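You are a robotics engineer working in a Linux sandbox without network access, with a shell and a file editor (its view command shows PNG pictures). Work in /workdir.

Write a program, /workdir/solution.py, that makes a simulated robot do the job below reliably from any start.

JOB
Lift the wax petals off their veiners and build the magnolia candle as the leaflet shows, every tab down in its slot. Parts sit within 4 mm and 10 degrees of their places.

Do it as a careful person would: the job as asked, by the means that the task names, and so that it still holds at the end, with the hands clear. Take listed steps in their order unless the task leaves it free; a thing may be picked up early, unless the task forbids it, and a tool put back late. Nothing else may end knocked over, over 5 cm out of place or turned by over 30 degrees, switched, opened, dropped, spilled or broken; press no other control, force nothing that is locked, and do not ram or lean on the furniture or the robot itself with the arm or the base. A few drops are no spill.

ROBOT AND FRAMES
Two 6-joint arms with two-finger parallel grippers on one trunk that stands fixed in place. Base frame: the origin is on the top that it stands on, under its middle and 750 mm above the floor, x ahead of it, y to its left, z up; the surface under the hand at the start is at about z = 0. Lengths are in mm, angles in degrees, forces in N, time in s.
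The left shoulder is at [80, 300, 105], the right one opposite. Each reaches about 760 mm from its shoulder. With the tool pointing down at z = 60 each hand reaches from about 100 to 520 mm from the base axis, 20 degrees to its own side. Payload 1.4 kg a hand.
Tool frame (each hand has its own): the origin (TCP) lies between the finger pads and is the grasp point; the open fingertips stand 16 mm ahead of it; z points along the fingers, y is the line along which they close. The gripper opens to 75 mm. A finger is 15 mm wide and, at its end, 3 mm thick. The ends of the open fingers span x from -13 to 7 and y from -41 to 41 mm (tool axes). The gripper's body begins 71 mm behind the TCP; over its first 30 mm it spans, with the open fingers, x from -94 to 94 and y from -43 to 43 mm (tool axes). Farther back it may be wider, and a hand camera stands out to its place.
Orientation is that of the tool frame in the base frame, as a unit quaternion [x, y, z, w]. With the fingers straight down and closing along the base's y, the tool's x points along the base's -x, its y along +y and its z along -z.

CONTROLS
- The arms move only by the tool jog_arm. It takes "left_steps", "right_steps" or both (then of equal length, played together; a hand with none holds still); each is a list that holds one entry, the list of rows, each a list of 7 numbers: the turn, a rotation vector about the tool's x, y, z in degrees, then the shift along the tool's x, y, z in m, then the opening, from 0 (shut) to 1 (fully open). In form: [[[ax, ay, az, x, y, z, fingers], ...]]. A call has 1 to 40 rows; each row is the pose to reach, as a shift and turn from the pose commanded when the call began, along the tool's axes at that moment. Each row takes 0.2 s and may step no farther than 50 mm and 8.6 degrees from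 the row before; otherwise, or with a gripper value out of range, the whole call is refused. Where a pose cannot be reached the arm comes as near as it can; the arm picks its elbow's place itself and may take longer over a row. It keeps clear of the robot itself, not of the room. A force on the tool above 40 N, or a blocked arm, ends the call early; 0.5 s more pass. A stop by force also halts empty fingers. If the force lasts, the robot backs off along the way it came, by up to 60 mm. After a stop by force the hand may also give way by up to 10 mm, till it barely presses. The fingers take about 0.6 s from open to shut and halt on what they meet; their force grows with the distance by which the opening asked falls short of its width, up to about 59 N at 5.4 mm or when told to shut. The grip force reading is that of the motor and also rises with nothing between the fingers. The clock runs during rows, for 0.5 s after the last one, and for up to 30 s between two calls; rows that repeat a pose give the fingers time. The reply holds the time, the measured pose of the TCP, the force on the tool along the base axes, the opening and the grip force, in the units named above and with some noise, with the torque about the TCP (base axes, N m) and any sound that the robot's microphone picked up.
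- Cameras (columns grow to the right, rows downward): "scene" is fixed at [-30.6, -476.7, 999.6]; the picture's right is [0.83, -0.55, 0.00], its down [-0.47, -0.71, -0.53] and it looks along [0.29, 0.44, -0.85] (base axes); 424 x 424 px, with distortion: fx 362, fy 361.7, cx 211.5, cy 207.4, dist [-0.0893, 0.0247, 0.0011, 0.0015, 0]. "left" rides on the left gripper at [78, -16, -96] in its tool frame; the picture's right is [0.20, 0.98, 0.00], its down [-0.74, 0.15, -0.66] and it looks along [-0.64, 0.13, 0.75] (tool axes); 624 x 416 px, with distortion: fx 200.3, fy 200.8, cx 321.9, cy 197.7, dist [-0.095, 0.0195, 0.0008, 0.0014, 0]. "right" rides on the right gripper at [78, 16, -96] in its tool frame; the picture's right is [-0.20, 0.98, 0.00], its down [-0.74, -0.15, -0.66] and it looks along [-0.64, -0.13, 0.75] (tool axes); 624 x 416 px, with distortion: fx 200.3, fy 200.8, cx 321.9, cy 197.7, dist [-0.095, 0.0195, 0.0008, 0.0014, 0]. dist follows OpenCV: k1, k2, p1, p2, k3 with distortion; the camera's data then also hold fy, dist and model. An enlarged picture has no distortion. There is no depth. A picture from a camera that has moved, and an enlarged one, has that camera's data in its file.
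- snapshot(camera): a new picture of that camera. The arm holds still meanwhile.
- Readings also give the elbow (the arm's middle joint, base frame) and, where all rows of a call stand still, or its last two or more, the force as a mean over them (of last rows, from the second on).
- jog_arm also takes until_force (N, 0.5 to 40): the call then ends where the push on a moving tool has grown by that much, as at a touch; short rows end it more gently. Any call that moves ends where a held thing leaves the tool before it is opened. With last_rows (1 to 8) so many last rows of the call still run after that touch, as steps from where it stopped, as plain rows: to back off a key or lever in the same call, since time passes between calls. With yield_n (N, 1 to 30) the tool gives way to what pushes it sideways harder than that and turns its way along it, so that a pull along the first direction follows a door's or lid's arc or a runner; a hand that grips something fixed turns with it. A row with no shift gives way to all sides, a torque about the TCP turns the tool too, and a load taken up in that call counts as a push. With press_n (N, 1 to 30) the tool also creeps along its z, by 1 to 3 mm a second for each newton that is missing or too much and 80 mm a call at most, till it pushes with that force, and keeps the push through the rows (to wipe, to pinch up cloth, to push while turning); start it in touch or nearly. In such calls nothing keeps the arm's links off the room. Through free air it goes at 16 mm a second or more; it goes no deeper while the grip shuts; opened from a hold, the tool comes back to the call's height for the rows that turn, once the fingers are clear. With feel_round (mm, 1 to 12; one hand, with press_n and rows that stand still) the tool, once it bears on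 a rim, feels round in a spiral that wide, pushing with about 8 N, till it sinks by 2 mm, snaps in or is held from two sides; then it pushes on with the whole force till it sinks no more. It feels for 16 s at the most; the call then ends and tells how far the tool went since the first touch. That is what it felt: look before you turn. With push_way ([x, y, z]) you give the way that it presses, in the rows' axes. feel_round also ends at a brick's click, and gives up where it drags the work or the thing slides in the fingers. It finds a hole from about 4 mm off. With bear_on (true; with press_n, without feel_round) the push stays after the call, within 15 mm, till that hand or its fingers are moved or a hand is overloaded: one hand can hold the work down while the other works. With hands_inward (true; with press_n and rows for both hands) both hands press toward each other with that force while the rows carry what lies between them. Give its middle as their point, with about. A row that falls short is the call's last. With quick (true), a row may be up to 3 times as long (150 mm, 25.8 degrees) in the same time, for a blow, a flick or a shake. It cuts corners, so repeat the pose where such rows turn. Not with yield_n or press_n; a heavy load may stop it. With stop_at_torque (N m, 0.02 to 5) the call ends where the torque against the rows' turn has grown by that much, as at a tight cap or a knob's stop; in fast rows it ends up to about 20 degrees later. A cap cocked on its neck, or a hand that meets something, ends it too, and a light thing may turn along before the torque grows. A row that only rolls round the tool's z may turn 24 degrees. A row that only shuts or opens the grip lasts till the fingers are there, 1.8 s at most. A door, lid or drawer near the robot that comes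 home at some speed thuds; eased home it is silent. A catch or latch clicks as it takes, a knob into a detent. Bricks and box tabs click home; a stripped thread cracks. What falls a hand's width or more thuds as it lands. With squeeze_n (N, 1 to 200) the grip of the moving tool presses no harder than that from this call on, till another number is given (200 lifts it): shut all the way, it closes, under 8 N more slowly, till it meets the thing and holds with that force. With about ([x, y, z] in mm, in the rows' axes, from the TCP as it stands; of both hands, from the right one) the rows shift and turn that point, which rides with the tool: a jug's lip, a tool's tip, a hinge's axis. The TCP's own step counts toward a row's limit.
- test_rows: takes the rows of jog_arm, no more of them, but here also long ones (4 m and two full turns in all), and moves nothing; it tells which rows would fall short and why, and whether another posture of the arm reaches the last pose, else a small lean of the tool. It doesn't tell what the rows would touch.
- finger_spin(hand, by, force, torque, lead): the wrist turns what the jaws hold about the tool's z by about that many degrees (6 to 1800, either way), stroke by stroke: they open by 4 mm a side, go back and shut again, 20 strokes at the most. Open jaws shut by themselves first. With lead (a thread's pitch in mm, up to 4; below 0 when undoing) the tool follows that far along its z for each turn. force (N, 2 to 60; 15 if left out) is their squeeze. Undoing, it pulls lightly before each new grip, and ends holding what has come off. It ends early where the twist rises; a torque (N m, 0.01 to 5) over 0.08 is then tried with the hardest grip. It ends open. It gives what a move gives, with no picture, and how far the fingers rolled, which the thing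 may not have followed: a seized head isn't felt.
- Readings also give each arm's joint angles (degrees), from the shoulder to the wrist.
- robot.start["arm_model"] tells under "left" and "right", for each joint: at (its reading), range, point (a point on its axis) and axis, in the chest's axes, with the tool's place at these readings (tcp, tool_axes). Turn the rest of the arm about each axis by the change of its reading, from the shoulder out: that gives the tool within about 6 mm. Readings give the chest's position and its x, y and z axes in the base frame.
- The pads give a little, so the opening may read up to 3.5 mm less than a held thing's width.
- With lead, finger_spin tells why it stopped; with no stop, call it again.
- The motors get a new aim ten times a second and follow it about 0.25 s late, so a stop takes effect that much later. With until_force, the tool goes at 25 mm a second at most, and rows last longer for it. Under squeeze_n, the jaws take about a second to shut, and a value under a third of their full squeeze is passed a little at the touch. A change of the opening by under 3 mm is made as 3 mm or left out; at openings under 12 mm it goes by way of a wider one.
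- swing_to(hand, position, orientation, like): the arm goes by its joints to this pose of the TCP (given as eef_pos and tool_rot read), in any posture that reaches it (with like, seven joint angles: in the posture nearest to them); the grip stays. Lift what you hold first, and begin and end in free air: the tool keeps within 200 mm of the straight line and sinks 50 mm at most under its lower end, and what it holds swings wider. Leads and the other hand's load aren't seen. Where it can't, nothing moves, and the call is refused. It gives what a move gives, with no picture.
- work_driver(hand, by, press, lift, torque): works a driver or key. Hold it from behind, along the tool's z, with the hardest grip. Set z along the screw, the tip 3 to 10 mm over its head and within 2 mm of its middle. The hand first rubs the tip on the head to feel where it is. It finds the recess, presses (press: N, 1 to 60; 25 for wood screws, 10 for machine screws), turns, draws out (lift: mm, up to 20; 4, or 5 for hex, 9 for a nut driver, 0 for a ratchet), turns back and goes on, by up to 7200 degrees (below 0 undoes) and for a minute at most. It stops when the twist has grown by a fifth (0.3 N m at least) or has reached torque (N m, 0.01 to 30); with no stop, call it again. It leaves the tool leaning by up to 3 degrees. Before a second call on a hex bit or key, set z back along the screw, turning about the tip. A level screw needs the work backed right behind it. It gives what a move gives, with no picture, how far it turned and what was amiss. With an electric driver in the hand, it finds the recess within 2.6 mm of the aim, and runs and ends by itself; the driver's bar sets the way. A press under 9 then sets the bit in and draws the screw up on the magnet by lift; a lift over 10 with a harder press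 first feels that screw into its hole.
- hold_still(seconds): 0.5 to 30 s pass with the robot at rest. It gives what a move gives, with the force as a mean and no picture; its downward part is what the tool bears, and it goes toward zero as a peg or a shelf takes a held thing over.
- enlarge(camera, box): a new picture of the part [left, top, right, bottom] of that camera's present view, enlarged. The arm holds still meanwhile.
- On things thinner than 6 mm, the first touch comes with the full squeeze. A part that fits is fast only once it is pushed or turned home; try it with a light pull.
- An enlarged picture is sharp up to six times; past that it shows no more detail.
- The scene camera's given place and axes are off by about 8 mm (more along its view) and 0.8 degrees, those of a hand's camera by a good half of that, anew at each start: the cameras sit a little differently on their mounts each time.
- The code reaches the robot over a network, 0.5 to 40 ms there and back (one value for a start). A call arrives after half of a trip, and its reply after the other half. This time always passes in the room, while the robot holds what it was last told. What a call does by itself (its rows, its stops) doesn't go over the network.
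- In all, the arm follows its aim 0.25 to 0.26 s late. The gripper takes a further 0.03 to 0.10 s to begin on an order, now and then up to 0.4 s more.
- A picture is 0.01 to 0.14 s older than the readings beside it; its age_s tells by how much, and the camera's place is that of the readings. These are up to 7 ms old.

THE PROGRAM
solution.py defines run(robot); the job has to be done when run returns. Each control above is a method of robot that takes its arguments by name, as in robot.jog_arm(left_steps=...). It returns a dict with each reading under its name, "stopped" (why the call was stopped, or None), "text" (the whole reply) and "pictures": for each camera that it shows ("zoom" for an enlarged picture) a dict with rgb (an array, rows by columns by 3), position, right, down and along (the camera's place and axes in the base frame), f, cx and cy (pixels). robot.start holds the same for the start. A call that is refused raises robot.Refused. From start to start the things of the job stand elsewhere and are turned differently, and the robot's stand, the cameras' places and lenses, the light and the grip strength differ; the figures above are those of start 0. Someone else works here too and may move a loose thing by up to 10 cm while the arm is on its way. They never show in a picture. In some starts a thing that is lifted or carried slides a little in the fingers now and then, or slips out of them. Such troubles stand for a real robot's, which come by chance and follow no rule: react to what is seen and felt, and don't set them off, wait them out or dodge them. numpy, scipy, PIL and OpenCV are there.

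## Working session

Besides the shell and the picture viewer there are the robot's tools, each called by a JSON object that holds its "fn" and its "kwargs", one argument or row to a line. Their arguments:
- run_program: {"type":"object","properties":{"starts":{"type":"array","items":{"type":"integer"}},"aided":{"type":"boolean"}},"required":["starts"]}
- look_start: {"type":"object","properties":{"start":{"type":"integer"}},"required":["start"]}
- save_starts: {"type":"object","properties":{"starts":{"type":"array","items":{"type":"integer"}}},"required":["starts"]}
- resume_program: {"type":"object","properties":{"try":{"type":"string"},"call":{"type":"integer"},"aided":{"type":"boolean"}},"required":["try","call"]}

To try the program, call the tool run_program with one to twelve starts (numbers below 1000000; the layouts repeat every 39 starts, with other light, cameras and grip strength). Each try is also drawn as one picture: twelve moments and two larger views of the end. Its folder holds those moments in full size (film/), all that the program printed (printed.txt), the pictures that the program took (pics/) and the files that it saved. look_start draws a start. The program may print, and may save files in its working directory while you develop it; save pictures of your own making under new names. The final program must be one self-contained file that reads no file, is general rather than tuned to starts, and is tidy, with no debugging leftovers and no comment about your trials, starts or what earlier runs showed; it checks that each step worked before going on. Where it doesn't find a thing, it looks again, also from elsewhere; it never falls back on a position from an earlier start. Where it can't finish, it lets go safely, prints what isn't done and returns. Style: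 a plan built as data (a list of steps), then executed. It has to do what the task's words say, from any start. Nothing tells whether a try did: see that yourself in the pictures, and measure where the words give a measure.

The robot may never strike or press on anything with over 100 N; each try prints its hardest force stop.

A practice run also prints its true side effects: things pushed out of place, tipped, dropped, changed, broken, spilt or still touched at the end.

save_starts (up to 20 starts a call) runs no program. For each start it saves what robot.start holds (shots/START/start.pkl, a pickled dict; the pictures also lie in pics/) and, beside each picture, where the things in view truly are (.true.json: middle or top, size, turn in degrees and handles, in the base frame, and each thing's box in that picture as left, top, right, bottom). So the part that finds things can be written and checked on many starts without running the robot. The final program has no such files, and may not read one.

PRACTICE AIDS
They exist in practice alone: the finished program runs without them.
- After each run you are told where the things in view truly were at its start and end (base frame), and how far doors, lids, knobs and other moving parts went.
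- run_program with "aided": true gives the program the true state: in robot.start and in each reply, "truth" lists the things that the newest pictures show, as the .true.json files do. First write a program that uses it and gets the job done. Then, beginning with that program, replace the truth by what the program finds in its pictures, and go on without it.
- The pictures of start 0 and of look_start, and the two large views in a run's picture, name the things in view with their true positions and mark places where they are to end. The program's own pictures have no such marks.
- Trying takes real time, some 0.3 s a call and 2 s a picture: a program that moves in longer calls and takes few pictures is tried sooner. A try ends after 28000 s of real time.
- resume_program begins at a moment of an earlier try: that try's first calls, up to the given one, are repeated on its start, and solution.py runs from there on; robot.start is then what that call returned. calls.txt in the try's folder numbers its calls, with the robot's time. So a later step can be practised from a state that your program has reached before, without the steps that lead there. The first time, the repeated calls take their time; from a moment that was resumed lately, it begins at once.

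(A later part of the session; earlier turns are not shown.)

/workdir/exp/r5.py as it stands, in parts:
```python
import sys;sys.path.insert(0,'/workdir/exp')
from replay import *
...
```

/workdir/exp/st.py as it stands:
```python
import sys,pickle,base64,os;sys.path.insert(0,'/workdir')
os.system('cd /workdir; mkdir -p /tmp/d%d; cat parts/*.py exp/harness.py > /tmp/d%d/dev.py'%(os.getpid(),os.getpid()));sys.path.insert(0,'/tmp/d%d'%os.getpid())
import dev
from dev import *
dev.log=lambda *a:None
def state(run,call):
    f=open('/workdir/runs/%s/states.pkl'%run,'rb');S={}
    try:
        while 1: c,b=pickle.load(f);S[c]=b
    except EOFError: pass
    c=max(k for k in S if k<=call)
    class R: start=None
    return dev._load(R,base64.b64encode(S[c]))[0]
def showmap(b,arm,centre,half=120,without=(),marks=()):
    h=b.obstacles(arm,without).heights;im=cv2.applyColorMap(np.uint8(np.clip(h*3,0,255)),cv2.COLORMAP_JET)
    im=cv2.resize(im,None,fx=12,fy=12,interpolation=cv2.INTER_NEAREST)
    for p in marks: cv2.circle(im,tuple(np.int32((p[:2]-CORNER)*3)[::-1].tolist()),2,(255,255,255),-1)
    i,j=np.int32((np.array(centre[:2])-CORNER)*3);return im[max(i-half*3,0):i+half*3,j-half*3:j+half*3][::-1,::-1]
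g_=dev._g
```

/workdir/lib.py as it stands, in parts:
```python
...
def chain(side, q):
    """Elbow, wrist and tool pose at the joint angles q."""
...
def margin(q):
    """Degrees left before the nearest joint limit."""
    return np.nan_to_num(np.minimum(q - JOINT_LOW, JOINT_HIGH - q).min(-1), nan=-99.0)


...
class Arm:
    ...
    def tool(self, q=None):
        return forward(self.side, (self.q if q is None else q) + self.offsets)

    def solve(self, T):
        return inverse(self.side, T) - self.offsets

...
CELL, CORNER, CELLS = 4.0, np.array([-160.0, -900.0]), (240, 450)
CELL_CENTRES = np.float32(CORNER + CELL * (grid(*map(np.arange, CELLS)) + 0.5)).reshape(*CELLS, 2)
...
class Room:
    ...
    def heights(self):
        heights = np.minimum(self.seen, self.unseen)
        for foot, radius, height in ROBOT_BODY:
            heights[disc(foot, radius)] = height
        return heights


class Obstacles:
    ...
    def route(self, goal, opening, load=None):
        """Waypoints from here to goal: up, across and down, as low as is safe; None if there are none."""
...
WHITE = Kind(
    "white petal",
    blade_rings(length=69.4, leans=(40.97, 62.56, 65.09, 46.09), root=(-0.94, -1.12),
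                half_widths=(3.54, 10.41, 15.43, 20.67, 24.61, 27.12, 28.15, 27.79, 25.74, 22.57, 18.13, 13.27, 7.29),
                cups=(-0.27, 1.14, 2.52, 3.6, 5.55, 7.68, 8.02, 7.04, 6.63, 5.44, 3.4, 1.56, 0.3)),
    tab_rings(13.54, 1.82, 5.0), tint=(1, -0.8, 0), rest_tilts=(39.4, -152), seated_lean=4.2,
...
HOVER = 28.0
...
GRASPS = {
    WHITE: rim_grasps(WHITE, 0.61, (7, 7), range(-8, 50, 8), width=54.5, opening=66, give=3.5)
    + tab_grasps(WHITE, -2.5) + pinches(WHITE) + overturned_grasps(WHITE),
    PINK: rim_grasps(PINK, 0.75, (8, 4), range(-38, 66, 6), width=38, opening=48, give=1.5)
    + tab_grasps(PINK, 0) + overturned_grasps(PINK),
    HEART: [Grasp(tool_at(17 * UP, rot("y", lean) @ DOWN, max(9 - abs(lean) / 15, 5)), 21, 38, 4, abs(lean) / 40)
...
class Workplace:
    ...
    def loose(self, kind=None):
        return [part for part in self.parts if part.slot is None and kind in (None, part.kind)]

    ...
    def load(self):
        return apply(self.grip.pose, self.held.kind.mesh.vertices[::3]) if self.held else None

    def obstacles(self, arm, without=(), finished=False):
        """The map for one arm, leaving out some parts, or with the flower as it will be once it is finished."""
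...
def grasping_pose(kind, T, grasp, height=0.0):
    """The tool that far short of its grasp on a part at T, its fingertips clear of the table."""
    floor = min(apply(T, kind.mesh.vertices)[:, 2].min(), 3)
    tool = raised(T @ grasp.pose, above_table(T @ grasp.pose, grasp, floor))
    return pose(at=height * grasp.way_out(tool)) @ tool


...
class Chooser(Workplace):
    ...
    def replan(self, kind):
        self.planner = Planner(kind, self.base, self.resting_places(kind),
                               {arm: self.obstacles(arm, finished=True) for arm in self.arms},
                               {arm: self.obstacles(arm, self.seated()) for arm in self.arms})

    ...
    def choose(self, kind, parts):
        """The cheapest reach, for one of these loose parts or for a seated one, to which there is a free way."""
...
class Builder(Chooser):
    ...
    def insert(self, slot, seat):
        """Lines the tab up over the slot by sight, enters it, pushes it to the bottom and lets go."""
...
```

View /workdir/runs/070_start124/film.png

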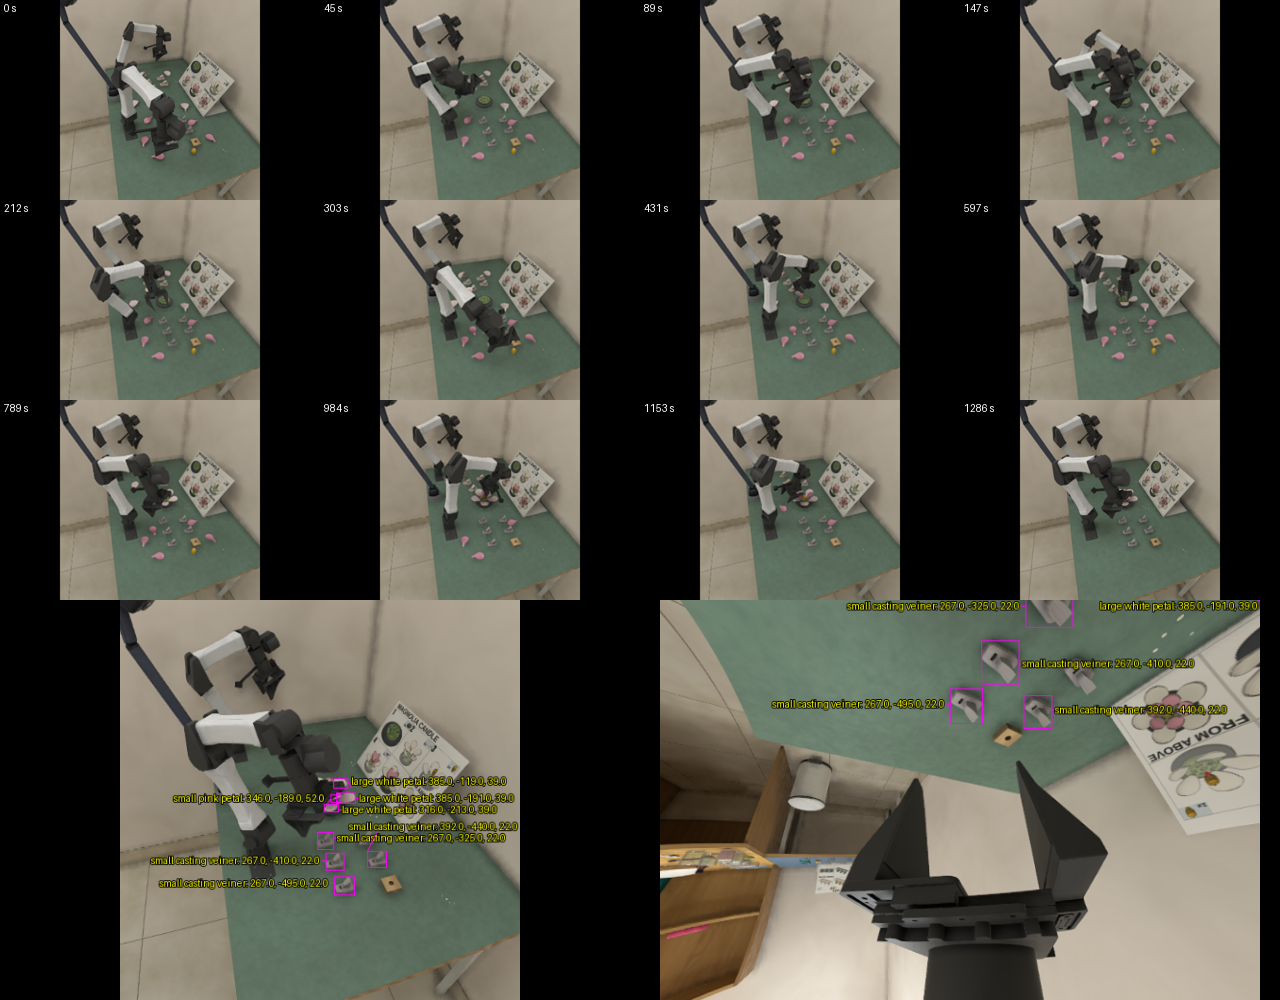

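```bash
cd /workdir && cat exp/harness.py | head -120; cat parts/i_building.py
```

```text
# ================================================================ practice harness
import time, pickle, traceback, builtins
np.set_printoptions(precision=2, suppress=True, linewidth=200)
LIMIT=1700
RESUME=None
class _S: f=None; calls=0; t=0; n=0; last=None; b=None; depth=0; truth=None; pics=0; shots=[]; keep=[]
def log(*a):
    if _S.f is None: _S.f=open("log.txt","w")
    _S.f.write("[%d %.0fs] "%(_S.calls,_S.t)+" "*_S.depth+" ".join("%.2f"%x if isinstance(x,(float,np.floating)) else str(x) for x in a)+"\n");_S.f.flush()
import sys as _sys
def print(*a):
    log("PRINT",*a); builtins.print(*a)
    if _sys.exc_info()[0] not in (None,Setback): log(traceback.format_exc());builtins.print(traceback.format_exc()[-500:])
_KNOWN=[]
def _watch(truth):
    for t in truth:
        if "petal" in t["name"] or "heart" in t["name"] or "centre" not in t: continue
        c=np.array(t["centre"],float);same=[k for k in _KNOWN if k["name"]==t["name"] and norm(k["c"]-c)<40]
        if not same: _KNOWN.append(dict(name=t["name"],c=c,yaw=t["yaw"],c0=c,yaw0=t["yaw"]));continue
        k=min(same,key=lambda k:norm(k["c"]-c));w=lambda a:(a+180)%360-180
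        if norm(k["c"]-c)>2.5 or abs(w(k["yaw"]-t["yaw"]))>2.5:
            log("MOVED",t["name"],k["c"],"->",c,"total",norm(c-k["c0"]),"mm",w(t["yaw"]-k["yaw0"]),"deg");k["c"],k["yaw"]=c,t["yaw"]
class _Robot:
    def __init__(s,r): s.r=r;s.start=r.start;s.Refused=r.Refused
    def __getattr__(s,name):
        def call(**k):
            _S.calls+=1
            if _S.calls>LIMIT: raise RuntimeError('call limit')
            r=getattr(s.r,name)(**k);_S.pics+=name in("snapshot","enlarge")
            if "time_s" in r: _S.t=r["time_s"];_S.last=r
            if r.get("truth"): _S.truth=r["truth"];_watch(r["truth"])
            if r.get("stopped"): log("STOPPED",name,r["stopped"])
            for line in r.get("text","").split("\n"):
                if any(w in line for w in("sound","thud","click","crack","short by","heard")): log("TEXT",line[:200])
            return r
        return call
def _att(T): return "yaw %.0f tilt %.1f roll %.1f"%(np.degrees(np.arctan2(-T[0,1],T[1,1])),np.degrees(np.arctan2(-T[2,0],T[2,2])),np.degrees(np.arcsin(np.clip(T[2,1],-1,1))))
def _g(G): return "%s phi %.0f side %.0f at %s"%("B" if G[0,0]>0 else "A",np.degrees(np.arctan2(G[0,2],-G[2,2])),np.degrees(np.arcsin(G[1,2])),apply(G,[0,0,FINGER_TIP]))
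def _truth(kind,T):
    ts=[t for t in _S.truth or [] if kind.name in t["name"]]
    if not ts: return ""
    t=min(ts,key=lambda t:norm(np.array(t["centre"])-T[:3,3]));return "true %s yaw %s tilt %s"%(t["centre"],t["yaw"],t["tilt"])
def _wrap(cls,name,before=None,after=None):
    f=getattr(cls,name)
    def g(s,*a,**k):
        if before: log(name,*before(s,*a,**k))
        _S.depth+=1
        try: r=f(s,*a,**k)
        finally: _S.depth-=1
        if after: log(name,"->",*after(s,r,*a,**k))
        return r
    setattr(cls,name,g)
_track=track
def track(picture,body,prior,cover,*a,**k):
    fit=_track(picture,body,prior,cover,*a,**k)
    if getattr(picture,"fits",None) is None: picture.call=_S.calls;picture.fits={};_flush();_S.shots.append(picture)
    key=body[0][0]
    if key not in picture.fits or fit.score>picture.fits[key][0].score or key in(WHITE.crown,PINK.crown): picture.fits[key]=(fit,body,cover,prior)
    return fit
def _flush():
    if _S.f is None: return _S.shots.clear()
    for p in _S.shots:
        rec=dict(q=p.q,offsets=p.arm.offsets,mount=p.arm.mount,way=p.way,command=p.command,arm=p.arm.name,camera=p.camera,tool=p.arm.tool(p.q),width=p.width,focal=p.focal,centre=p.centre,balance=p.arm.balance,jpg=cv2.imencode(".jpg",p.rgb[:,:,::-1],[1,97,cv2.IMWRITE_JPEG_SAMPLING_FACTOR,cv2.IMWRITE_JPEG_SAMPLING_FACTOR_444])[1],call=p.call,fits=[])
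        for fit,body,cover,prior in p.fits.values():
            names=[("base" if m is BASE else next((k.name+(" crown" if m is k.crown else "") for k in SLOTS if m in(k.mesh,k.crown)),"fingers"),P) for m,P in body]
            rec["fits"].append(dict(body=names,pose=fit.pose,score=fit.score,prior=(prior.pose,prior.cov),uv=np.float32(p.project(apply(fit.pose,visible_outline(p,body,fit.pose,cover)[0])))))
        with open("shots.pkl","ab") as f: pickle.dump(rec,f)
    _S.shots.clear()
def _force(s): return np.array(_S.last[s.arm.name+"_wrist_force"])
_wrap(Builder,"sight_base",after=lambda s,r,e:(s.arm.name,r,s.arm.q.round(),s.base[:2,3] if r else "",heading(s.base) if r else "",s.arm.offsets))
_wrap(Builder,"scan",before=lambda s,t,*a,**k:(t,))
_wrap(Builder,"identify",after=lambda s,r,k,p:(p,)+((s.parts[-1].kind.name,s.parts[-1].estimate.score,s.parts[-1].estimate.pose[:3,3],_att(s.parts[-1].estimate.pose)) if r else ("no",)))
_wrap(Builder,"inspect",after=lambda s,r,p,**k:(s.arm.name,p.kind.name,p in s.parts,p.estimate.score,p.estimate.pose[:3,3],_att(p.estimate.pose),"low",apply(p.estimate.pose,p.kind.mesh.vertices)[:,2].min(),_truth(p.kind,p.estimate.pose)))
_wrap(Builder,"choose",after=lambda s,r,k,ps:(k.name,r.part.slot,r.part.estimate.pose[:3,3],r.arm.name,_g(r.grasp.pose),"" if r.grasp.for_slots else "TAB" if r.stroke is None else "PUSH %s"%r.stroke,"cost %.1f left %.1f"%(s.rating(r),s.planner.to_finish[s.taken(k)])))
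_wrap(Builder,"refind_base",before=lambda s:(s.base[:2,3],heading(s.base)),after=lambda s,r:(s.base[:2,3],heading(s.base)))
_wrap(Builder,"measure",after=lambda s,r,p,*a:(p.estimate.score,p.estimate.pose[:3,3],_att(p.estimate.pose),"low",apply(p.estimate.pose,p.kind.mesh.vertices)[:,2].min()))
_wrap(Builder,"close_on",before=lambda s,p,g,T:(s.arm.q.round(),_g(inv(T)@s.arm.tool()),"F",_force(s)))
_wrap(Builder,"see_held",after=lambda s,r,*a:(s.grip.score,"w",s.arm.width,_g(inv(s.grip.pose)),*((lambda T:("foot",apply(T,s.held.kind.foot),_att(T)))(inv(_S.flower.pose@SLOTS[s.held.kind][_S.slot])@s.arm.tool()@s.grip.pose) if _S.slot is not None else ()),"F",_force(s)))
def _fl(s,r,*a): _S.flower=s.flower;return (s.flower.score,to_twist(inv(s.base)@s.flower.pose)*np.r_[[57.3]*3,1,1,1])
_wrap(Builder,"see_flower",after=_fl)
def _ins(s,slot,seat): _S.slot=slot;return (slot,s.held.kind.name,s.arm.name,_g(inv(s.grip.pose)))
_wrap(Builder,"enter",after=lambda s,r,o:(r,o))
_wrap(Builder,"review",before=lambda s,ps:(len(ps),))
_S.slot=None
_wrap(Builder,"insert",before=_ins)
def _fe(s,k): _S.slot=None;_save(s);return (k.name,"cpu %.0f pics %d"%(time.process_time(),_S.pics))
_wrap(Builder,"take_stock",before=_fe)
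_wrap(Builder,"set_down",before=lambda s,goal,g:(goal[:3,3],_att(goal)))
_sw=seating_error
def seating_error(k,s,T):
    e=_sw(k,s,T)
    if e[1]>1e-6: _S.err[k,s]=np.array(e)
    return e
_S.err={}
_wrap(Builder,"check_seated",after=lambda s,r,ps:[x for p in ps for x in(p.kind.name[:5],p.slot,p.estimate.score,_S.err.get((p.kind,p.slot)),"BAD" if p in r else "ok",_truth(p.kind,s.placed(p)) if len(ps)==1 else "|")])
_ea=Builder.edge_away
def _edge(s):
    q=s.arm.q;_ea(s)
    if s.arm.q is not q: log("EDGE",s.arm.tool()[:3,3]-s.arm.tool(q)[:3,3])
Builder.edge_away=_edge
_wrap(Builder,"back_off",before=lambda s:(s.arm.width,))
_wrap(Arm,"settle",after=lambda s,r,f,g,*a,**k:(s.miss(f,g),))
_S.way={}
_rd=Arm.read
def _read(s,r):
    q=getattr(s,"q",None);_rd(s,r)
    if q is not None:
        w=_S.way.setdefault(s.name,np.zeros(6));w[:]=np.clip(w+s.q-q,-.5,.5)
Arm.read=_read
_pi=Picture.__init__
def _pinit(s,arm,data):
    _pi(s,arm,data)
    s.way=_S.way.get(arm.name,np.zeros(6)).copy();s.command=arm.command
Picture.__init__=_pinit
import io,copy,zlib,base64
_IDS={id(k):("kind",i) for i,k in enumerate(SLOTS)};_IDS.update({id(g):("grasp",i,j) for i,k in enumerate(SLOTS) for j,g in enumerate(GRASPS[k])})
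def _plain(x):
    if id(x) in _IDS: return ("ID",_IDS[id(x)])


# ---------------------------------------------------------------- handling the parts

SQUEEZE = 12.0
FLOWER_SHADOW = 215.0       # how far from its middle the finished flower can get in the hand's way
TOOL = np.eye(4)


def seating_error(kind, slot, T):
    """How far a part at T on the base stands above its seat, and lies off it in mm and in degrees."""
    error = inv(standing(kind, slot)) @ T
    turn = angle_between(error[:3, 2], UP) if kind is HEART else np.degrees(norm(to_twist(error)[:3]))
    foot, middle = (apply(error, point) - point for point in (kind.foot, kind.middle))
    return foot[2], norm(middle), turn


def sits_well(part):
    height, shift, turn = seating_error(part.kind, part.slot, part.estimate.pose)
    return part.estimate.score > 0.3 and height < 2 and shift < 3.5 and turn < 7


def grasping_pose(kind, T, grasp, height=0.0):
    """The tool that far short of its grasp on a part at T, its fingertips clear of the table."""
    floor = min(apply(T, kind.mesh.vertices)[:, 2].min(), 3)
    tool = raised(T @ grasp.pose, above_table(T @ grasp.pose, grasp, floor))
    return pose(at=height * grasp.way_out(tool)) @ tool


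@dataclass(eq=False)
class Reach:
    """A way to take a part or, with a stroke, to push it along the table."""
    cost: float
    part: Part
    arm: Arm
    grasp: Grasp
    stroke: np.ndarray = None


class Chooser(Workplace):
    """Decides which part to take next, and how."""

    def __init__(self, robot):
        super().__init__(robot)
        self.planner = None
        self.failures = []      # (the part's place, arm, tool pose) of each reach that came to nothing

    def taken(self, kind):
        return frozenset(part.slot for part in self.seated(kind))

    def resting_places(self, kind):
        """Poses in which a part could be set down, on open table within reach."""
        heights = self.obstacles(self.arm).heights
        heights[disc(self.base[:3, 3], 90)] = TALL
        room = open_room(heights)
        spots, appeal = [], np.minimum(room, 70) - norm(CELL_CENTRES - self.base[:2, 3]) / 10
        appeal[(room < 48) | (CELL_CENTRES[..., 0] < 130)] = -np.inf
        while len(spots) < 12 and appeal.max() > -np.inf:
            spots.append(np.r_[CELL_CENTRES.reshape(-1, 2)[appeal.argmax()], 0])
            appeal[disc(spots[-1], 70)] = -np.inf
        R = np.concatenate([rot("z", np.arange(0, 360, 30 if tilt else 360)) @ rot("y", tilt)
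                            for tilt in kind.rest_tilts[:2]])
        return np.concatenate([resting(kind, R, spot) for spot in spots])

    def replan(self, kind):
        self.planner = Planner(kind, self.base, self.resting_places(kind),
                               {arm: self.obstacles(arm, finished=True) for arm in self.arms},
                               {arm: self.obstacles(arm, self.seated()) for arm in self.arms})

    def failures_at(self, part):
        place = apply(self.placed(part), part.kind.middle)
        return [(arm, tool) for spot, arm, tool in self.failures if norm(spot - place) < 25]

    def on_flower(self, part):
        return part.slot is None and norm(part.middle[:2] - self.base[:2, 3]) < 75 and part.middle[2] > 16

    def rating(self, reach):
        """A reach's cost: more for a change of arms or for being like a failed one, less if it frees the flower."""
        tool = self.placed(reach.part) @ reach.grasp.pose
        cost = reach.cost + 0.3 * (reach.arm is not self.arm) - 8 * self.on_flower(reach.part)
        for arm, failed in self.failures_at(reach.part):
            change = inv(failed) @ tool
            same_spot = norm(apply(change, FINGER_TIP * UP) - FINGER_TIP * UP) < 12 and abs(change[1, 1]) > 0.9
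            same_posture = arm is reach.arm and np.trace(change[:3, :3]) > 2.8
            cost += 0.3 + 2 * same_spot + 2 * same_posture
        return cost

    def grasp_costs(self, part, poses, finished=False):
        """By arm, grasp and pose: the cost of that grasp on the part at that pose, and the turn that gives it."""
        maps = [self.obstacles(arm, [part], finished) for arm in self.arms]
        table = np.array([[table_cost(m, part.kind, poses, grasp) for grasp in GRASPS[part.kind]] for m in maps])
        return table[:, :, 0], table[:, :, 1].astype(int)

    def hemmed_in(self, part):
        """Whether a loose part would be hard to take once the flower stands."""
        if norm(part.middle - self.base[:3, 3]) > FLOWER_SHADOW:
            return False
        own = [[grasp.cost] for grasp in GRASPS[part.kind]]
        now, later = ((self.grasp_costs(part, part.estimate.pose[None], finished)[0] + own).min()
                      for finished in (False, True))
        return later > max(1.5, min(now + 0.7, 20))

    def drawings(self, kind):
        """Ways to take a part out of its slot, if one sits badly or is better stood in another."""
        planner, taken = self.planner, self.taken(kind)
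        cost, slot, costs = planner.restanding(taken)
        for part in self.seated(kind):
            if not sits_well(part):
                cost, slot = -np.inf, part.slot
                costs = planner.work[taken - {slot}][..., slot] + planner.taking
        if not cost < planner.adding(taken) - 0.01:
            return []
        part = next(part for part in self.seated(kind) if part.slot == slot)
        return [Reach(costs[a, g], part, arm,
                      grasp.turned(SPINS[kind][slot_cost(planner.flower_maps[arm], kind, self.base, grasp)[1][slot]]))
                for a, arm in enumerate(self.arms) for g, grasp in enumerate(GRASPS[kind])]

    def takings(self, part, onward):
        costs, spins = (table[..., 0] for table in self.grasp_costs(part, part.estimate.pose[None]))
        return [Reach(costs[a, g] + onward[a, g], part, arm, grasp.turned(SPINS[part.kind][spins[a, g]]))
                for a, arm in enumerate(self.arms) for g, grasp in enumerate(GRASPS[part.kind])]

    def pushings(self, part, onward):
        """Ways to push a part to where it is easier to take, or at least toward the open table."""
        T, reaches = part.estimate.pose, []
        ends = pose(at=SHOVES) @ (T if part.kind is HEART else come_to_rest(part.kind, T))
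        afterwards = (self.grasp_costs(part, ends)[0] + onward[..., None]).min((0, 1))
        to_go = lambda places: norm(places[..., None, :2] - self.planner.rests[:, :2, 3]).min(-1)
        astray = (to_go(part.middle + SHOVES) - to_go(part.middle)) / 20
        afterwards = np.minimum(afterwards + astray / 4, onward.min() + 13 + astray) + part.pushed
        hollow_up = part.kind is not HEART and angle_between(T[2, :3], rot("y", part.kind.rest_tilts[0])[2]) < 10
        for arm, grasp in itertools.product(self.arms, [PUSHING, DRAGGING] if hollow_up else [PUSHING]):
            obstacles = self.obstacles(arm, [part])
            cramped = np.maximum(60 - open_room(obstacles.heights)[cells(part.middle + SHOVES)], 0) / 25
            reaches += [Reach(cost + afterwards[k] + cramped[k], part, arm, grasp.turned(inv(T) @ start), stroke)
                        for k, cost, start, stroke in pushes(obstacles, part.kind, T, grasp)]
        return reaches

    def choose(self, kind, parts):
        """The cheapest reach, for one of these loose parts or for a seated one, to which there is a free way."""
< truncated lines 261-408 >
...e(rot("y", swing), [0, 0, 10]) @ pose(at=[0, 0, -10]) @ self.grip.pose, self.grip.cov)
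            prior = prior.loosened([slack / 2, slack, slack / 2], slack / 3, inv(prior.pose)[:3, 3])
            prior.pose = arm.tool() @ prior.pose
            fit = track(picture, [(mesh, TOOL)], prior, cover, search_steps(slack))
            best = fit if best is None or fit.score > max(best.score + 0.12, 0.45) else best
            if best.score > 0.6:
                break
        if best.score < 0.3:
            raise Setback(f"the {kind.name} can't be made out between the fingers")
        self.grip = Estimate(inv(arm.tool()) @ best.pose, best.cov, best.score)

    def crowns(self, but=None):
        return [(part.kind.crown, self.flower.pose @ part.estimate.pose) for part in self.seated() if part is not but]

    def see_flower(self, also):
        """Measures the base by its own edges and by the parts in it, in a picture that also shows these points."""
        arm, flower = self.arm, self.flower
        rim = apply(flower.pose, rot("z", np.arange(0, 360, 45))[:, :, 0] * 50 + BASE_MIDDLE)
        picture = close_view(arm, np.r_[rim, also], 8)
        others = [(part.kind.crown, flower.pose @ part.estimate.pose) for part in self.seated() if not sits_well(part)]
        fit = track(picture, self.flower_body(), flower.loosened(0.4, 1, BASE_MIDDLE),
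                    cover_of(picture, others + self.in_hand()), search_steps(3 * (flower.score == 0)))
        if fit.score < 0.25:
            self.base_in_doubt = True
            raise Setback("the flower can't be made out")
        self.flower = fit
        self.shift_base(fit.pose, 0.1 * (fit.score > 0.4))
        return picture

    def flower_body(self):
        return BASE_BODY + [(part.kind.crown, part.estimate.pose) for part in self.seated() if sits_well(part)]

    def shift_base(self, T, share):
        """The base stands loose: takes it to have gone that share of the way along the table to T."""
        change = inv(self.base) @ T
        shift = apply(change, BASE_MIDDLE) * [1, 1, 0]
        self.base = self.base @ pose(rot("z", share * heading(change)), share * shift)

    def refind_base(self):
        """Looks for the flower from above, as it may have been moved."""
        middle, body = apply(self.base, BASE_MIDDLE), self.flower_body()
        for aside in ((-40, 0), (0, 90), (0, -90)):
            self.view(middle, (240, 300), aside)
            for spot in [middle] + lime_spots(wide_view(self.arm))[:3]:
                picture = close_view(self.arm, spot, 110)
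                cover = cover_of(picture, self.in_hand())
                starts = [guess(self.base, 1, 2.5, BASE_MIDDLE)]
                starts += [guess(T, 2, 3, BASE_MIDDLE) for T in find_base(picture, spot).pose @ FIFTHS]
                fit = max((track(picture, body, start, cover, search_steps(3)) for start in starts),
                          key=lambda fit: fit.score - abs(heading(inv(self.base) @ fit.pose)) / 2000)
                if fit.score > 0.45:
                    self.shift_base(fit.pose, 1)
                    return self.replan(self.planner.kind)

    def deliver(self, for_slots=True):
        """Takes the held part to the best slot or resting place to which there is a free way, or else back."""
        arm, kind = self.arm, self.held.kind
        for_slots = for_slots and self.grasp.for_slots and len(self.missed) < 4
        grasp = replace(self.grasp, pose=inv(self.grip.pose), width=arm.width, give=8, for_slots=for_slots)
        for slot, goal in self.planner.destinations(arm, grasp, self.taken(kind), self.missed):
            if self.reachable(arm, raised(goal @ grasp.pose, [HOVER, 1]), arm.width):
                self.missed.append(apply(goal, kind.middle))
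                return self.set_down(goal, grasp) if slot is None else self.insert(slot, goal)
        slot, origin = self.held.slot, self.placed(self.held)
        self.failures += [(apply(origin, kind.middle), arm, origin @ self.grasp.pose)] * 3
        if slot is None:
            self.set_down(origin, grasp)
        else:
            self.insert(slot, self.planner.base @ seat_of(kind, slot))

    def set_down(self, goal, grasp):
        arm, kind = self.arm, self.held.kind
        tool = raised(goal @ grasp.pose, max(1.0, above_table(goal @ grasp.pose, grasp)))
        self.travel(arm.solve(raised(goal @ grasp.pose, HOVER)))
        arm.move(TOOL, tool, pace=6)
        arm.settle(TOOL, tool, [3, 3, 3, 3, 3, 0.8], tries=3)
        self.let_go(grasp.opening, guess(goal, 8, 4, kind.middle), None)
        if grasp.endwise:
            arm.move(TOOL, tool @ WITHDRAWN, pace=4)
        self.rise(pace=7)

    def let_go(self, opening, estimate, slot):
        part, self.held = self.held, None
        part.estimate, part.slot = estimate, slot
        self.parts.append(part)
        self.arm.set_fingers(opening)

    def rise(self, pace):
        arm = self.arm
        arm.follow(self.obstacles(arm).lifted(arm.q, HOVER, self.load()), pace)

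    def foot(self):
        """The end of the held part's tab, in the tool frame."""
        return self.grip.pose @ pose(at=self.held.kind.foot)

    def over_mouth(self, height, outward=0.0):
        return self.flower.pose @ self.target @ pose(at=self.held.kind.foot + [outward, 0, SLOT_DEPTH + height])

    def height(self):
        """Of the tab's end over the slot's mouth."""
        return (inv(self.over_mouth(0)) @ self.arm.tool() @ self.foot())[2, 3]

    def look(self, mesh):
        picture = self.see_flower(apply(self.arm.tool(), self.load()))
        self.see_held(picture, mesh, 2, self.crowns())
        return picture

    def tab_shows(self, picture):
        """Whether the end of the held part's tab is in sight, as it can't be in a slot."""
        kind, T = self.held.kind, self.arm.tool() @ self.grip.pose
        end = apply(T, kind.foot + grid([0], [-3, 0, 3], [1, 2.5]))
        end = end[picture.lookup(cover_of(picture, self.crowns() + [(kind.crown, T)]), end) > 1000]
        return len(end) > 3 and picture.lookup(likeness(picture, kind), end).mean() > 0.5

    def insert(self, slot, seat):
        """Lines the tab up over the slot by sight, enters it, pushes it to the bottom and lets go."""
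        arm, part = self.arm, self.held
        self.flower, self.target = guess(self.base, 1, 2.5, BASE_MIDDLE), inv(self.planner.base) @ seat
        q = arm.solve(raised(self.base @ self.target @ inv(self.grip.pose), HOVER))
        self.travel(([q] + self.obstacles(arm).lifted(q, 40 * bool(self.seated()), self.load()))[-1])
        for height in (16, 4)[not self.seated():]:
            self.look(part.kind.mesh)
            arm.move(self.foot(), self.over_mouth(height))
        if not any(self.enter(outward) for outward in (0, 0.8, -0.8)):
            raise Setback(f"the {part.kind.name} didn't enter its slot")
        self.push_home()
        self.let_go(arm.width + 6, Estimate(inv(self.flower.pose) @ arm.tool() @ self.grip.pose, self.grip.cov), slot)
        self.rise(pace=7)
        if self.check_seated([part]):
            self.review([part])

    def enter(self, outward):
        """Lines the tab up and lowers it by the shoulder alone, which keeps it on course; says whether it went in."""
        arm, kind, tolerance = self.arm, self.held.kind, np.array([1.5, 1.5, 2, 0.45, 0.45, 1.2])
        for attempt in range(5):
            self.look(kind.mesh)
            rate = arm.rates(self.foot())[3:, 1]
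            start = pose(at=rate * np.clip(self.height(), 2.5, 5) / rate[2]) @ self.over_mouth(0, outward)
            if (abs(arm.miss(self.foot(), start)) <= tolerance * (1.3 + 0.2 * attempt)).all():
                break
            arm.settle(self.foot(), start, tolerance)
        arm.follow([arm.q - np.eye(6)[1] * (self.height() + 4) / rate[2]], pace=3, rest=1)
        self.look(kind.crown)
        if -2.8 < self.height() < -0.6:
            arm.move(self.foot(), self.over_mouth(-6), pace=3)
            self.look(kind.crown)
        if self.height() > -2.8:
            arm.move(self.foot(), self.over_mouth(4, outward), pace=4)
            return False
        return True

    def push_home(self):
        kind = self.held.kind
        for beyond, left in ((1, 1), (1.5, 1.2), (2.5, 1.8), (3.5, 2.5)):
            self.arm.move(self.foot(), self.over_mouth(-SLOT_DEPTH - beyond), pace=3)
            picture = self.look(kind.crown)
            if self.height() < left - SLOT_DEPTH:
                if self.tab_shows(picture):
                    raise Setback(f"the {kind.name} has gone down beside its slot")
                return
        raise Setback(f"the {kind.name} won't go down in its slot")

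    def check_seated(self, parts):
        """Measures how these parts stand on the base; returns those that aren't seen to sit well."""
        picture = self.see_flower(np.concatenate([apply(self.flower.pose @ part.estimate.pose, part.kind.mesh.vertices)
                                                  for part in parts]))
        for part in parts:
            kind, cover = part.kind, cover_of(picture, self.crowns(part))
            priors = [guess(self.flower.pose @ standing(kind, part.slot), 1.5, 0.7, kind.foot),
                      guess(self.flower.pose @ part.estimate.pose, 5, 2.5, kind.foot)]
            near, far = (track(picture, [(kind.crown, TOOL)], prior, cover, search_steps(3)) for prior in priors)
            fit = far if far.score > max(near.score + 0.12, 0.45) else near
            part.estimate = Estimate(inv(self.flower.pose) @ fit.pose, fit.cov, fit.score)
            if sits_well(part):
                part.estimate.pose = standing(kind, part.slot)
        return [part for part in parts if not sits_well(part)]

    def review(self, parts):
        """Looks at seated parts from several sides until each is seen to sit well; forgets those that are gone."""
        best = {part: Estimate(part.estimate.pose, part.estimate.cov) for part in parts}
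        for aside in ((-60, 0), (0, 90), (0, -90)):
            self.view(apply(self.base, BASE_MIDDLE), (200, 250, 300), aside)
            self.flower = guess(self.base, 1, 2.5, BASE_MIDDLE)
            parts = self.check_seated(parts)
            best = {part: max(best[part], part.estimate, key=lambda fit: fit.score) for part in parts}
            if not parts:
                return
        for part in parts:
            part.estimate = best[part]
            if part.estimate.score < 0.3:
                self.parts.remove(part)

    def seat(self, kind, count):
        """Moves parts of this kind until that many of them sit well in their slots."""
        for _ in range(8):
            if not self.held:
                if len(self.seated(kind)) >= count and all(map(sits_well, self.seated(kind))):
                    return
                self.take_stock(kind)
                self.fetch(kind, self.loose(kind))
            if self.held:
                self.deliver(for_slots=self.held.kind is kind)
        raise Setback(f"the {kind.name} is still not seated")

    def make_room(self, kind):
        """Moves the parts of a kind that the flower would hem in out into the open, or the last white one to a slot."""
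        for _ in range(8):
            if not self.held:
                self.take_stock(kind)
                parts = list(filter(self.hemmed_in, self.loose(kind)))
                if not parts:
                    return
                self.fetch(kind, parts)
            if self.held:
                self.deliver(for_slots=self.held.kind is WHITE and not any(map(self.hemmed_in, self.loose())))

    def check_layers(self, *kinds):
        """Looks the flower over, and seats anew what has come out of place."""
        if not self.held:
            self.review(self.seated())
        for kind in sorted(kinds, key=lambda kind: not (self.held and self.held.kind is kind)):
            self.seat(kind, len(SLOTS[kind]))

    def back_off(self):
        """After a setback: gives up a hold that has failed, and takes the hand up into free air."""
        arm, self.flower_in_doubt = self.arm, True
        if self.held:
            arm.set_fingers(0)
            self.held = None if self.slipped() else self.held
        if not self.held and arm.opening == 0:
            arm.set_fingers(self.grasp.opening)
        if arm.too_close:
            self.edge_away()
        if arm.tool()[2, 3] < 150:
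            self.rise(pace=10)
        if self.boxed_in:
            self.edge_away()
        if self.base_in_doubt:
            self.base_in_doubt = False
            self.refind_base()

    def clear_hands(self):
        if self.held:
            self.deliver(for_slots=False)
        self.park()


# ---------------------------------------------------------------- the plan

@dataclass
class Step:
    name: str
    action: object
    arguments: tuple = ()
    tries: int = 3
    needed: bool = True


def seating_steps(kind):
    total = len(SLOTS[kind])
    return [Step(f"seat {kind.name} {count} of {total}", Builder.seat, (kind, count), tries=16)
            for count in range(1, total + 1)]


PLAN = [
    Step("fold the arms out of the way", Builder.fold_arms),
    Step("find the flower base", Builder.locate_base),
    Step("calibrate the nearer arm", Builder.calibrate_arm, (0,)),
    Step("calibrate the farther arm", Builder.calibrate_arm, (1,)),
    Step("survey the farther arm's side", Builder.survey, (1,)),
    Step("survey the nearer arm's side", Builder.survey, (0,)),
    *(Step(f"move any {kind.name} out of the flower's way", Builder.make_room, (kind,), tries=5, needed=False)
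      for kind in (PINK, HEART, WHITE)),
    *seating_steps(WHITE),
    Step("check the white petals", Builder.check_layers, (WHITE,), tries=8),
    *seating_steps(HEART),
    *seating_steps(PINK),
    Step("check the whole flower", Builder.check_layers, (WHITE, HEART, PINK), tries=8),
]
BACK_OFF = Step("back off", Builder.back_off)
FINISH = Step("put down what is held and take the hands clear", Builder.clear_hands, tries=5)


def carry_out(builder, step):
    """Tries a step until it works; says whether it did."""
    for attempt in range(step.tries):
        try:
            if attempt:
                builder.back_off()
            step.action(builder, *step.arguments)
            return True
        except (Setback, builder.arm.robot.Refused, ValueError) as setback:     # ValueError: a fit that broke down
            print(f"{step.name}: {setback}")
    return False


def run(robot):
    builder, not_done = Builder(robot), []
    for done, step in enumerate(PLAN):
        if not carry_out(builder, step):
            carry_out(builder, BACK_OFF)
            if step.needed:
                not_done = PLAN[done:]
                break
    if not carry_out(builder, FINISH):
        not_done.append(FINISH)
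    print("Not done: " + "; ".join(step.name for step in not_done) if not_done else "The magnolia candle is built.")
```

```bash
cd /workdir && sed -n '/def choose/,/def see_held/p' parts/i_building.py; sed -n 120,170p exp/harness.py
```

```text
    def choose(self, kind, parts):
        """The cheapest reach, for one of these loose parts or for a seated one, to which there is a free way."""
        self.replan(kind)
        onward = self.planner.taking + np.minimum(self.planner.values(self.taken(kind))[0], 400)
        fallen = any(map(self.on_flower, parts))
        reaches = [] if fallen else self.drawings(kind)
        if not reaches:
            reaches = [reach for part in parts for reach in self.takings(part, onward)]
            if fallen or min(map(self.rating, reaches), default=0) > onward.min() + PUSHING.cost:
                if any(part.middle[0] > FAR_SIDE for part in parts):
                    self.room.allow_leaflet()
                reaches = [way for part in parts for way in self.takings(part, onward) + self.pushings(part, onward)]
        unlike = {}
        for reach in sorted((reach for reach in reaches if reach.cost < np.inf), key=self.rating):
            unlike.setdefault((reach.part, reach.arm, reach.grasp.pose.round(2).tobytes()), reach)
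        for reach in list(unlike.values())[:80]:
            tools = [grasping_pose(kind, self.placed(reach.part), reach.grasp, height) for height in (HOVER, 0)]
            tools += [] if reach.stroke is None else [pose(at=reach.stroke) @ tools[-1]]
            if self.reachable(reach.arm, tools, reach.grasp.opening):
                return reach
        for part in parts:
            part.inspected = False
        raise Setback(f"no {kind.name} can be taken")


class Builder(Chooser):
    """Takes parts, carries them and seats them."""

    def __init__(self, robot):
        super().__init__(robot)
        self.grasp = None                   # the one meant for the part in hand
        self.flower = self.target = None    # the base as the hand sees it, and the seat aimed at on it
        self.missed = []                    # places that the part in hand didn't get to
        self.base_in_doubt = self.flower_in_doubt = False
        self.unfound = dict.fromkeys(SLOTS, 0)      # parts whose search can wait until the others are seated

    def take_stock(self, kind):
        """Makes sure that every part of a kind is found, and that the loose ones have been looked at closely."""
        if self.flower_in_doubt and self.seated():
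            self.review(self.seated())
        self.flower_in_doubt = False
        wanted = lambda: self.missing(kind) > (self.unfound[kind] if self.loose(kind) else 0)
        for _ in range(3):
            if wanted():
                self.search(kind)
            for part in [part for part in self.loose(kind) if not part.inspected]:
                self.inspect(part, twice=bool(self.failures_at(part)))
            for part in list(filter(self.on_flower, self.loose(kind))):
                self.assign_slot(part)
            if not wanted() and all(part.inspected for part in self.loose(kind)):
                break
        self.unfound[kind] = self.missing(kind)

    def assign_slot(self, part):
        """Takes a part that was found on the flower for seated, if its tab is in a free slot."""
        kind, T = part.kind, inv(self.base) @ part.estimate.pose
        for slot in set(range(len(SLOTS[kind]))) - self.taken(kind):
            height, shift, turn = seating_error(kind, slot, T)
            if height < 9 and shift < 12 and turn < 15:
                part.slot, part.estimate.pose, part.inspected = slot, T, False
                return self.review([part])

    def fetch(self, kind, parts):
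        """Takes a part in hand, or only pushes one to where it can be taken."""
        reach = self.choose(kind, parts)
        part, T = reach.part, self.placed(reach.part)
        self.failures.append((apply(T, kind.middle), reach.arm, T @ reach.grasp.pose))
        self.use(reach.arm)
        if part.slot is not None:
            self.draw_out(part, reach.grasp)
        elif reach.stroke is None:
            self.approach(part, reach.grasp)
            self.close_on(part, reach.grasp, part.estimate.pose)
        else:
            self.approach(part, reach.grasp)
            part.pushed += 1
            return (self.push if reach.grasp.opening == PUSHING.opening else self.drag)(part, reach.stroke)
        self.failures.pop()

    def approach(self, part, grasp):
        """Lowers the open fingers to their place at a loose part, measuring it anew on the way."""
        arm = self.arm
        tool = lambda height: grasping_pose(part.kind, part.estimate.pose, grasp, height)
        part.inspected = False
        arm.set_fingers(grasp.opening)
        self.travel(arm.solve(tool(HOVER)))
        self.measure(part, 2, 3, 0.28)
        arm.move(TOOL, tool(9))
        arm.expect(TOOL, tool(9), 8)
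        arm.settle(TOOL, tool(9), [3, 3, 3, 2, 2, 3], tries=2)
        self.measure(part, 0.4, 0.9, 0.1)
        arm.move(TOOL, tool(0))
        arm.expect(TOOL, tool(0), 8)
        arm.settle(TOOL, tool(0), [2, 2, 2, 1.2, 1.2, 0.7], tries=4)
        arm.expect(TOOL, tool(0), 6 if grasp.tab_axis == 1 else 3.5)

    def push(self, part, stroke):
        arm = self.arm
        path = pose(at=np.outer([0.25, 0.5, 0.75, 1, 1 - 5 / norm(stroke)], stroke)) @ arm.tool()
        for tool in path:
            arm.move(TOOL, tool, pace=4)
            arm.expect(TOOL, tool, 8)
        part.estimate.pose = pose(at=stroke - 10 * unit(stroke)) @ part.estimate.pose
        self.rise(pace=7)

    def drag(self, part, stroke):
        arm = self.arm
        for shares in (np.zeros(14), [0, 0, 0, 0.25, 0.5, 0.75, 1]):
            path = arm.solve(pose(at=np.outer(shares, stroke)) @ arm.tool())
            arm.follow(list(path), pace=5, rest=0, press_n=2, push_way=(-arm.tool()[2, :3]).tolist())
            arm.synchronise()
        part.estimate.pose = pose(at=0.7 * stroke) @ part.estimate.pose
        self.rise(pace=7)

    def draw_out(self, part, grasp):
        arm = self.arm
        self.flower = guess(self.base, 1, 2.5, BASE_MIDDLE)
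        arm.set_fingers(grasp.width + 7)
        self.travel(arm.solve(raised(self.placed(part) @ grasp.pose, HOVER)))
        for height in (12, 4, 0):
            self.see_flower(apply(self.flower.pose @ part.estimate.pose, part.kind.mesh.vertices))
            goal = raised(self.flower.pose @ part.estimate.pose @ grasp.pose, height)
            arm.move(TOOL, goal)
            arm.settle(TOOL, goal, [1.5, 1.5, 1.5, 0.7, 0.7, 1])
        self.close_on(part, grasp, self.flower.pose @ part.estimate.pose)

    def close_on(self, part, grasp, T):
        """Shuts the fingers on a part at T, lifts it and measures how it is held."""
        arm = self.arm
        self.grasp = replace(grasp, pose=inv(T) @ arm.tool()).as_held()
        self.grip = guess(inv(self.grasp.pose), 2, 1.5, part.kind.middle)
        arm.set_fingers(0, squeeze_n=SQUEEZE)
        if self.slipped() or not -5 < arm.width - grasp.width < (3 if grasp.for_slots else 7):
            raise Setback(f"the fingers missed the {part.kind.name}")
        self.parts.remove(part)
        self.held, self.missed, part.pushed = part, [], 0
        arm.follow(self.obstacles(arm).lifted(arm.q, HOVER, self.load()), pace=7)
        self.see_held(close_view(arm, apply(arm.tool(), self.load()), 14), part.kind.mesh, 6, self.bodies())

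    def slipped(self):
        return self.arm.width < 0.45 * self.grasp.width

    def see_held(self, picture, mesh, degrees, others):
    if id(x) in _IDS: return ("ID",_IDS[id(x)])
    if isinstance(x,Arm): return ("ARM",x.name)
    if isinstance(x,(Part,Estimate,Grasp)): return ("OBJ",type(x).__name__,{k:_plain(v) for k,v in vars(x).items()})
    if isinstance(x,(list,tuple)): return ("SEQ",type(x).__name__,[_plain(v) for v in x])
    return ("RAW",x)
def _save(b):
    st=dict(call=_S.calls,step=_S.step,arms=[{k:v for k,v in vars(a).items() if k not in("robot","lens")} for a in b.arms],lens=[dict(a.lens,rgb=None) for a in b.arms],seen=b.room.seen,parking=[b.parking[a] for a in b.arms],rest={k:_plain(getattr(b,k)) for k in("arm","base","parts","blanks","searches","inspections","failures","grasp")})
    with open("states.pkl","ab") as f: pickle.dump((_S.calls,zlib.compress(pickle.dumps(st))),f)
def _load(robot,blob):
    st=pickle.loads(zlib.decompress(base64.b64decode(blob)));b=Builder.__new__(Builder);b.arms=[]
    for d,l in zip(st["arms"],st["lens"]):
        a=Arm.__new__(Arm);vars(a).update(d);a.robot=robot;a.in_step=True;a.too_close=False;a.lens=dict(l,rgb=np.zeros((416,624,3),np.uint8));b.arms.append(a)
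    def real(x):
        if x[0]=="ID": k=list(SLOTS)[x[1][1]];return k if x[1][0]=="kind" else GRASPS[k][min(x[1][2],len(GRASPS[k])-1)]
        if x[0]=="ARM": return next(a for a in b.arms if a.name==x[1])
        if x[0]=="OBJ": c=globals()[x[1]];o=c.__new__(c);vars(o).update({k:real(v) for k,v in x[2].items()});return o
        if x[0]=="SEQ": return getattr(builtins,x[1])(real(v) for v in x[2])
        return x[1]
    ini=Arm.__init__;arms=b.arms;Arm.__init__=lambda s,*a:None;Builder.__init__(b,robot);Arm.__init__=ini;b.arms=arms
    vars(b).update({k:real(v) for k,v in st["rest"].items()});b.failures=[f for f in b.failures if not isinstance(f[2],Grasp)];b.room.seen=st["seen"];b.parking=dict(zip(b.arms,st["parking"]));_S.calls=st["call"]
    return b,st["step"]
_co=carry_out
def carry_out(b,step):
    _S.step=step.name;return _co(b,step)
def _resumed(robot):
    global Builder,LIMIT
    def off(e):
        b=_load(robot,e[0])[0];q=[a.q for a in b.arms]
        for a in b.arms: a.read(robot.start)
        return sum(abs(a.q-p).sum() for a,p in zip(b.arms,q))
    blob,LIMIT=min(RESUME,key=off)
    b,name=_load(robot,blob);del PLAN[:[s.name for s in PLAN].index(name)];b.arm.read(robot.hold_still(seconds=.5));_S.b=b;hook(b);cls=Builder
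    class Builder(cls):
        def __new__(c,*a): return b
    _run(robot)
def hook(b): pass
_run=run
def run(robot):
    try: (_resumed if RESUME else _run)(_Robot(robot))
    except Exception: log(traceback.format_exc());builtins.print(traceback.format_exc()[-600:])
    _flush();log("END cpu %.0f pics %d"%(time.process_time(),_S.pics))
```

```bash
cd /workdir && cat > exp/q30.py <<'E'
import sys;sys.path.insert(0,'/workdir/exp')
from st import *
import builtins;P=builtins.print
b=state('070_start124',378)
L=[a for a in b.arms if a.name=='left'][0]
P('q after back-off',L.q, 'tool',L.tool()[:3,3]);P(chain(1,L.q)[:2])
f=open('runs/070_start124/shots.pkl','rb');sh=[]
try:
    while 1: sh.append(pickle.load(f))
except EOFError: pass
for s in sh:
    if 368<s['call']<388: P(s['call'],s['arm'],s['q'],s['tool'][:3,3])
b=state('070_start124',367);L=[a for a in b.arms if a.name=='left'][0]
q373=[s for s in sh if s['call']==373][0]['q']
L.q=q373
p=[p for p in b.loose(WHITE)][0]
P(p.estimate.pose)
r=b.choose.__wrapped__(WHITE,[p]) if hasattr(b.choose,'__wrapped__') else None
b.replan(WHITE)
for g in GRASPS[WHITE]:
    d=g_(g.pose)
    if d.startswith('A phi 40') :
        q=L.solve(grasping_pose(WHITE,p.estimate.pose,g,HOVER));P(d,q)
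        if margin(q)>0:
            R=b.obstacles(L).route(q,g.opening)
            if R is not None:
                for w in R: P('  ',w,*chain(1,w)[:2],L.tool(w)[:3,3])
E
python3 exp/q30.py
```

```text
q after back-off [-32.96 -36.59 122.2   72.98  26.83 -87.  ] tool [241.67 228.83 169.57]
(array([-55.25, 374.74, 316.98]), array([168.52, 229.63, 326.67]))
369 left [-80.28  41.38  70.51  59.51  43.01 111.7 ] [ 295.46 -152.81   98.76]
371 left [-64.94 -20.59 111.76  76.57  26.19  79.31] [255.41 157.58 204.85]
373 left [-23.85  -0.41 103.9   74.92 -11.63 100.2 ] [332.02 195.77 123.66]
379 left [-49.54  21.74  67.01  54.28  -4.81 -94.7 ] [ 357.08 -118.1   227.51]
381 left [  2.48   1.56 106.44  71.89 -26.63 -31.91] [312.02 221.7  137.04]
383 left [ -3.42 -29.34 133.5   51.06  -8.02 -23.  ] [267.61 252.29 102.66]
386 left [  6.78 -36.14 150.57  45.25 -20.74 -57.4 ] [239.66 230.75  61.84]
[[  0.64  -0.73  -0.24 242.58]
 [  0.74   0.5    0.44 183.59]
 [ -0.2   -0.46   0.86  14.12]
 [  0.     0.     0.     1.  ]]
A phi 40 side 0 at [36.81  0.   22.38] [-33.26 -48.12 153.1   46.74  26.26 -89.13]
   [-23.85  -0.32 100.39  78.34 -11.63 100.2 ] [ 76.95 292.51 369.  ] [309.06 189.91 311.27] [332.02 195.77 138.71]
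   [-23.85  -0.03  96.66  81.77 -11.63 100.2 ] [ 78.18 291.96 369.  ] [308.99 189.94 326.33] [332.02 195.77 153.76]
   [-23.85   0.47  92.7   85.24 -11.63 100.2 ] [ 80.26 291.05 368.99] [308.92 189.97 341.4 ] [332.02 195.77 168.81]
   [-23.85   0.47  92.7   85.24 -11.63 100.2 ] [ 80.26 291.05 368.99] [308.92 189.97 341.4 ] [332.02 195.77 168.81]
   [-33.26 -42.64 124.3   70.06  26.26 -89.13] [-72.82 387.11 299.2 ] [151.92 239.71 328.93] [240.79 226.1  180.87]
   [-33.26 -42.64 124.3   70.06  26.26 -89.13] [-72.82 387.11 299.2 ] [151.92 239.71 328.93] [240.79 226.1  180.87]
   [-33.26 -44.23 129.45  66.5   26.26 -89.13] [-77.25 390.02 294.18] [152.04 239.64 309.21] [240.79 226.1  161.19]
   [-33.26 -45.59 134.44  62.88  26.26 -89.13] [-80.98 392.46 289.74] [152.15 239.56 289.5 ] [240.79 226.1  141.51]
   [-33.26 -46.71 139.28  59.15  26.26 -89.13] [-83.97 394.42 286.01] [152.26 239.49 269.79] [240.79 226.1  121.83]
   [-33.26 -47.55 144.01  55.26  26.26 -89.13] [-86.16 395.86 283.19] [152.36 239.42 250.09] [240.79 226.1  102.15]
   [-33.26 -48.05 148.61  51.16  26.26 -89.13] [-87.45 396.71 281.49] [152.46 239.36 230.4 ] [240.79 226.1   82.47]
   [-33.26 -48.12 153.1   46.74  26.26 -89.13] [-87.64 396.83 281.24] [152.55 239.3  210.72] [240.79 226.1   62.78]
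```

```bash
cd /workdir && cat > exp/q31.py <<'E'
import sys;sys.path.insert(0,'/workdir/exp')
from st import *
import builtins,glob;P=builtins.print
ims=[]
for run in ['070_start124']:
    b=state(run,378)
    h=b.room.heights();im=cv2.applyColorMap(np.uint8(np.clip(h*2,0,255)),cv2.COLORMAP_JET)
    im=cv2.resize(im,None,fx=2,fy=2,interpolation=cv2.INTER_NEAREST)[::-1,::-1]
    ims.append(im)
    free=b.room.seen==0
    for x in range(-100,600,50):
        i=int((x-CORNER[0])/CELL);ys=CELL_CENTRES[i,:,1][free[i]]
        if len(ys):P(x,ys.min(),ys.max())
sc=cv2.imread(sorted(glob.glob('runs/070_start124/film/*'))[0]);P(sorted(glob.glob('runs/070_start124/film/*')))
sc=cv2.resize(sc,(900,int(900*sc.shape[0]/sc.shape[1])))
cv2.imwrite('v/s.png',np.vstack([ims[0],sc]))
E
python3 exp/q31.py
```

```text
-50 -766.0 318.0
0 -770.0 414.0
50 -750.0 426.0
100 -774.0 442.0
150 -750.0 466.0
200 -750.0 462.0
250 -762.0 462.0
300 -758.0 458.0
350 -762.0 458.0
400 -750.0 458.0
450 -750.0 458.0
500 -750.0 454.0
550 -750.0 458.0
['runs/070_start124/film/00_0s.png', 'runs/070_start124/film/01_45s.png', 'runs/070_start124/film/02_89s.png', 'runs/070_start124/film/03_147s.png', 'runs/070_start124/film/04_212s.png', 'runs/070_start124/film/05_303s.png', 'runs/070_start124/film/06_431s.png', 'runs/070_start124/film/07_597s.png', 'runs/070_start124/film/08_789s.png', 'runs/070_start124/film/09_984s.png', 'runs/070_start124/film/10_1153s.png', 'runs/070_start124/film/11_1286s.png']
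```

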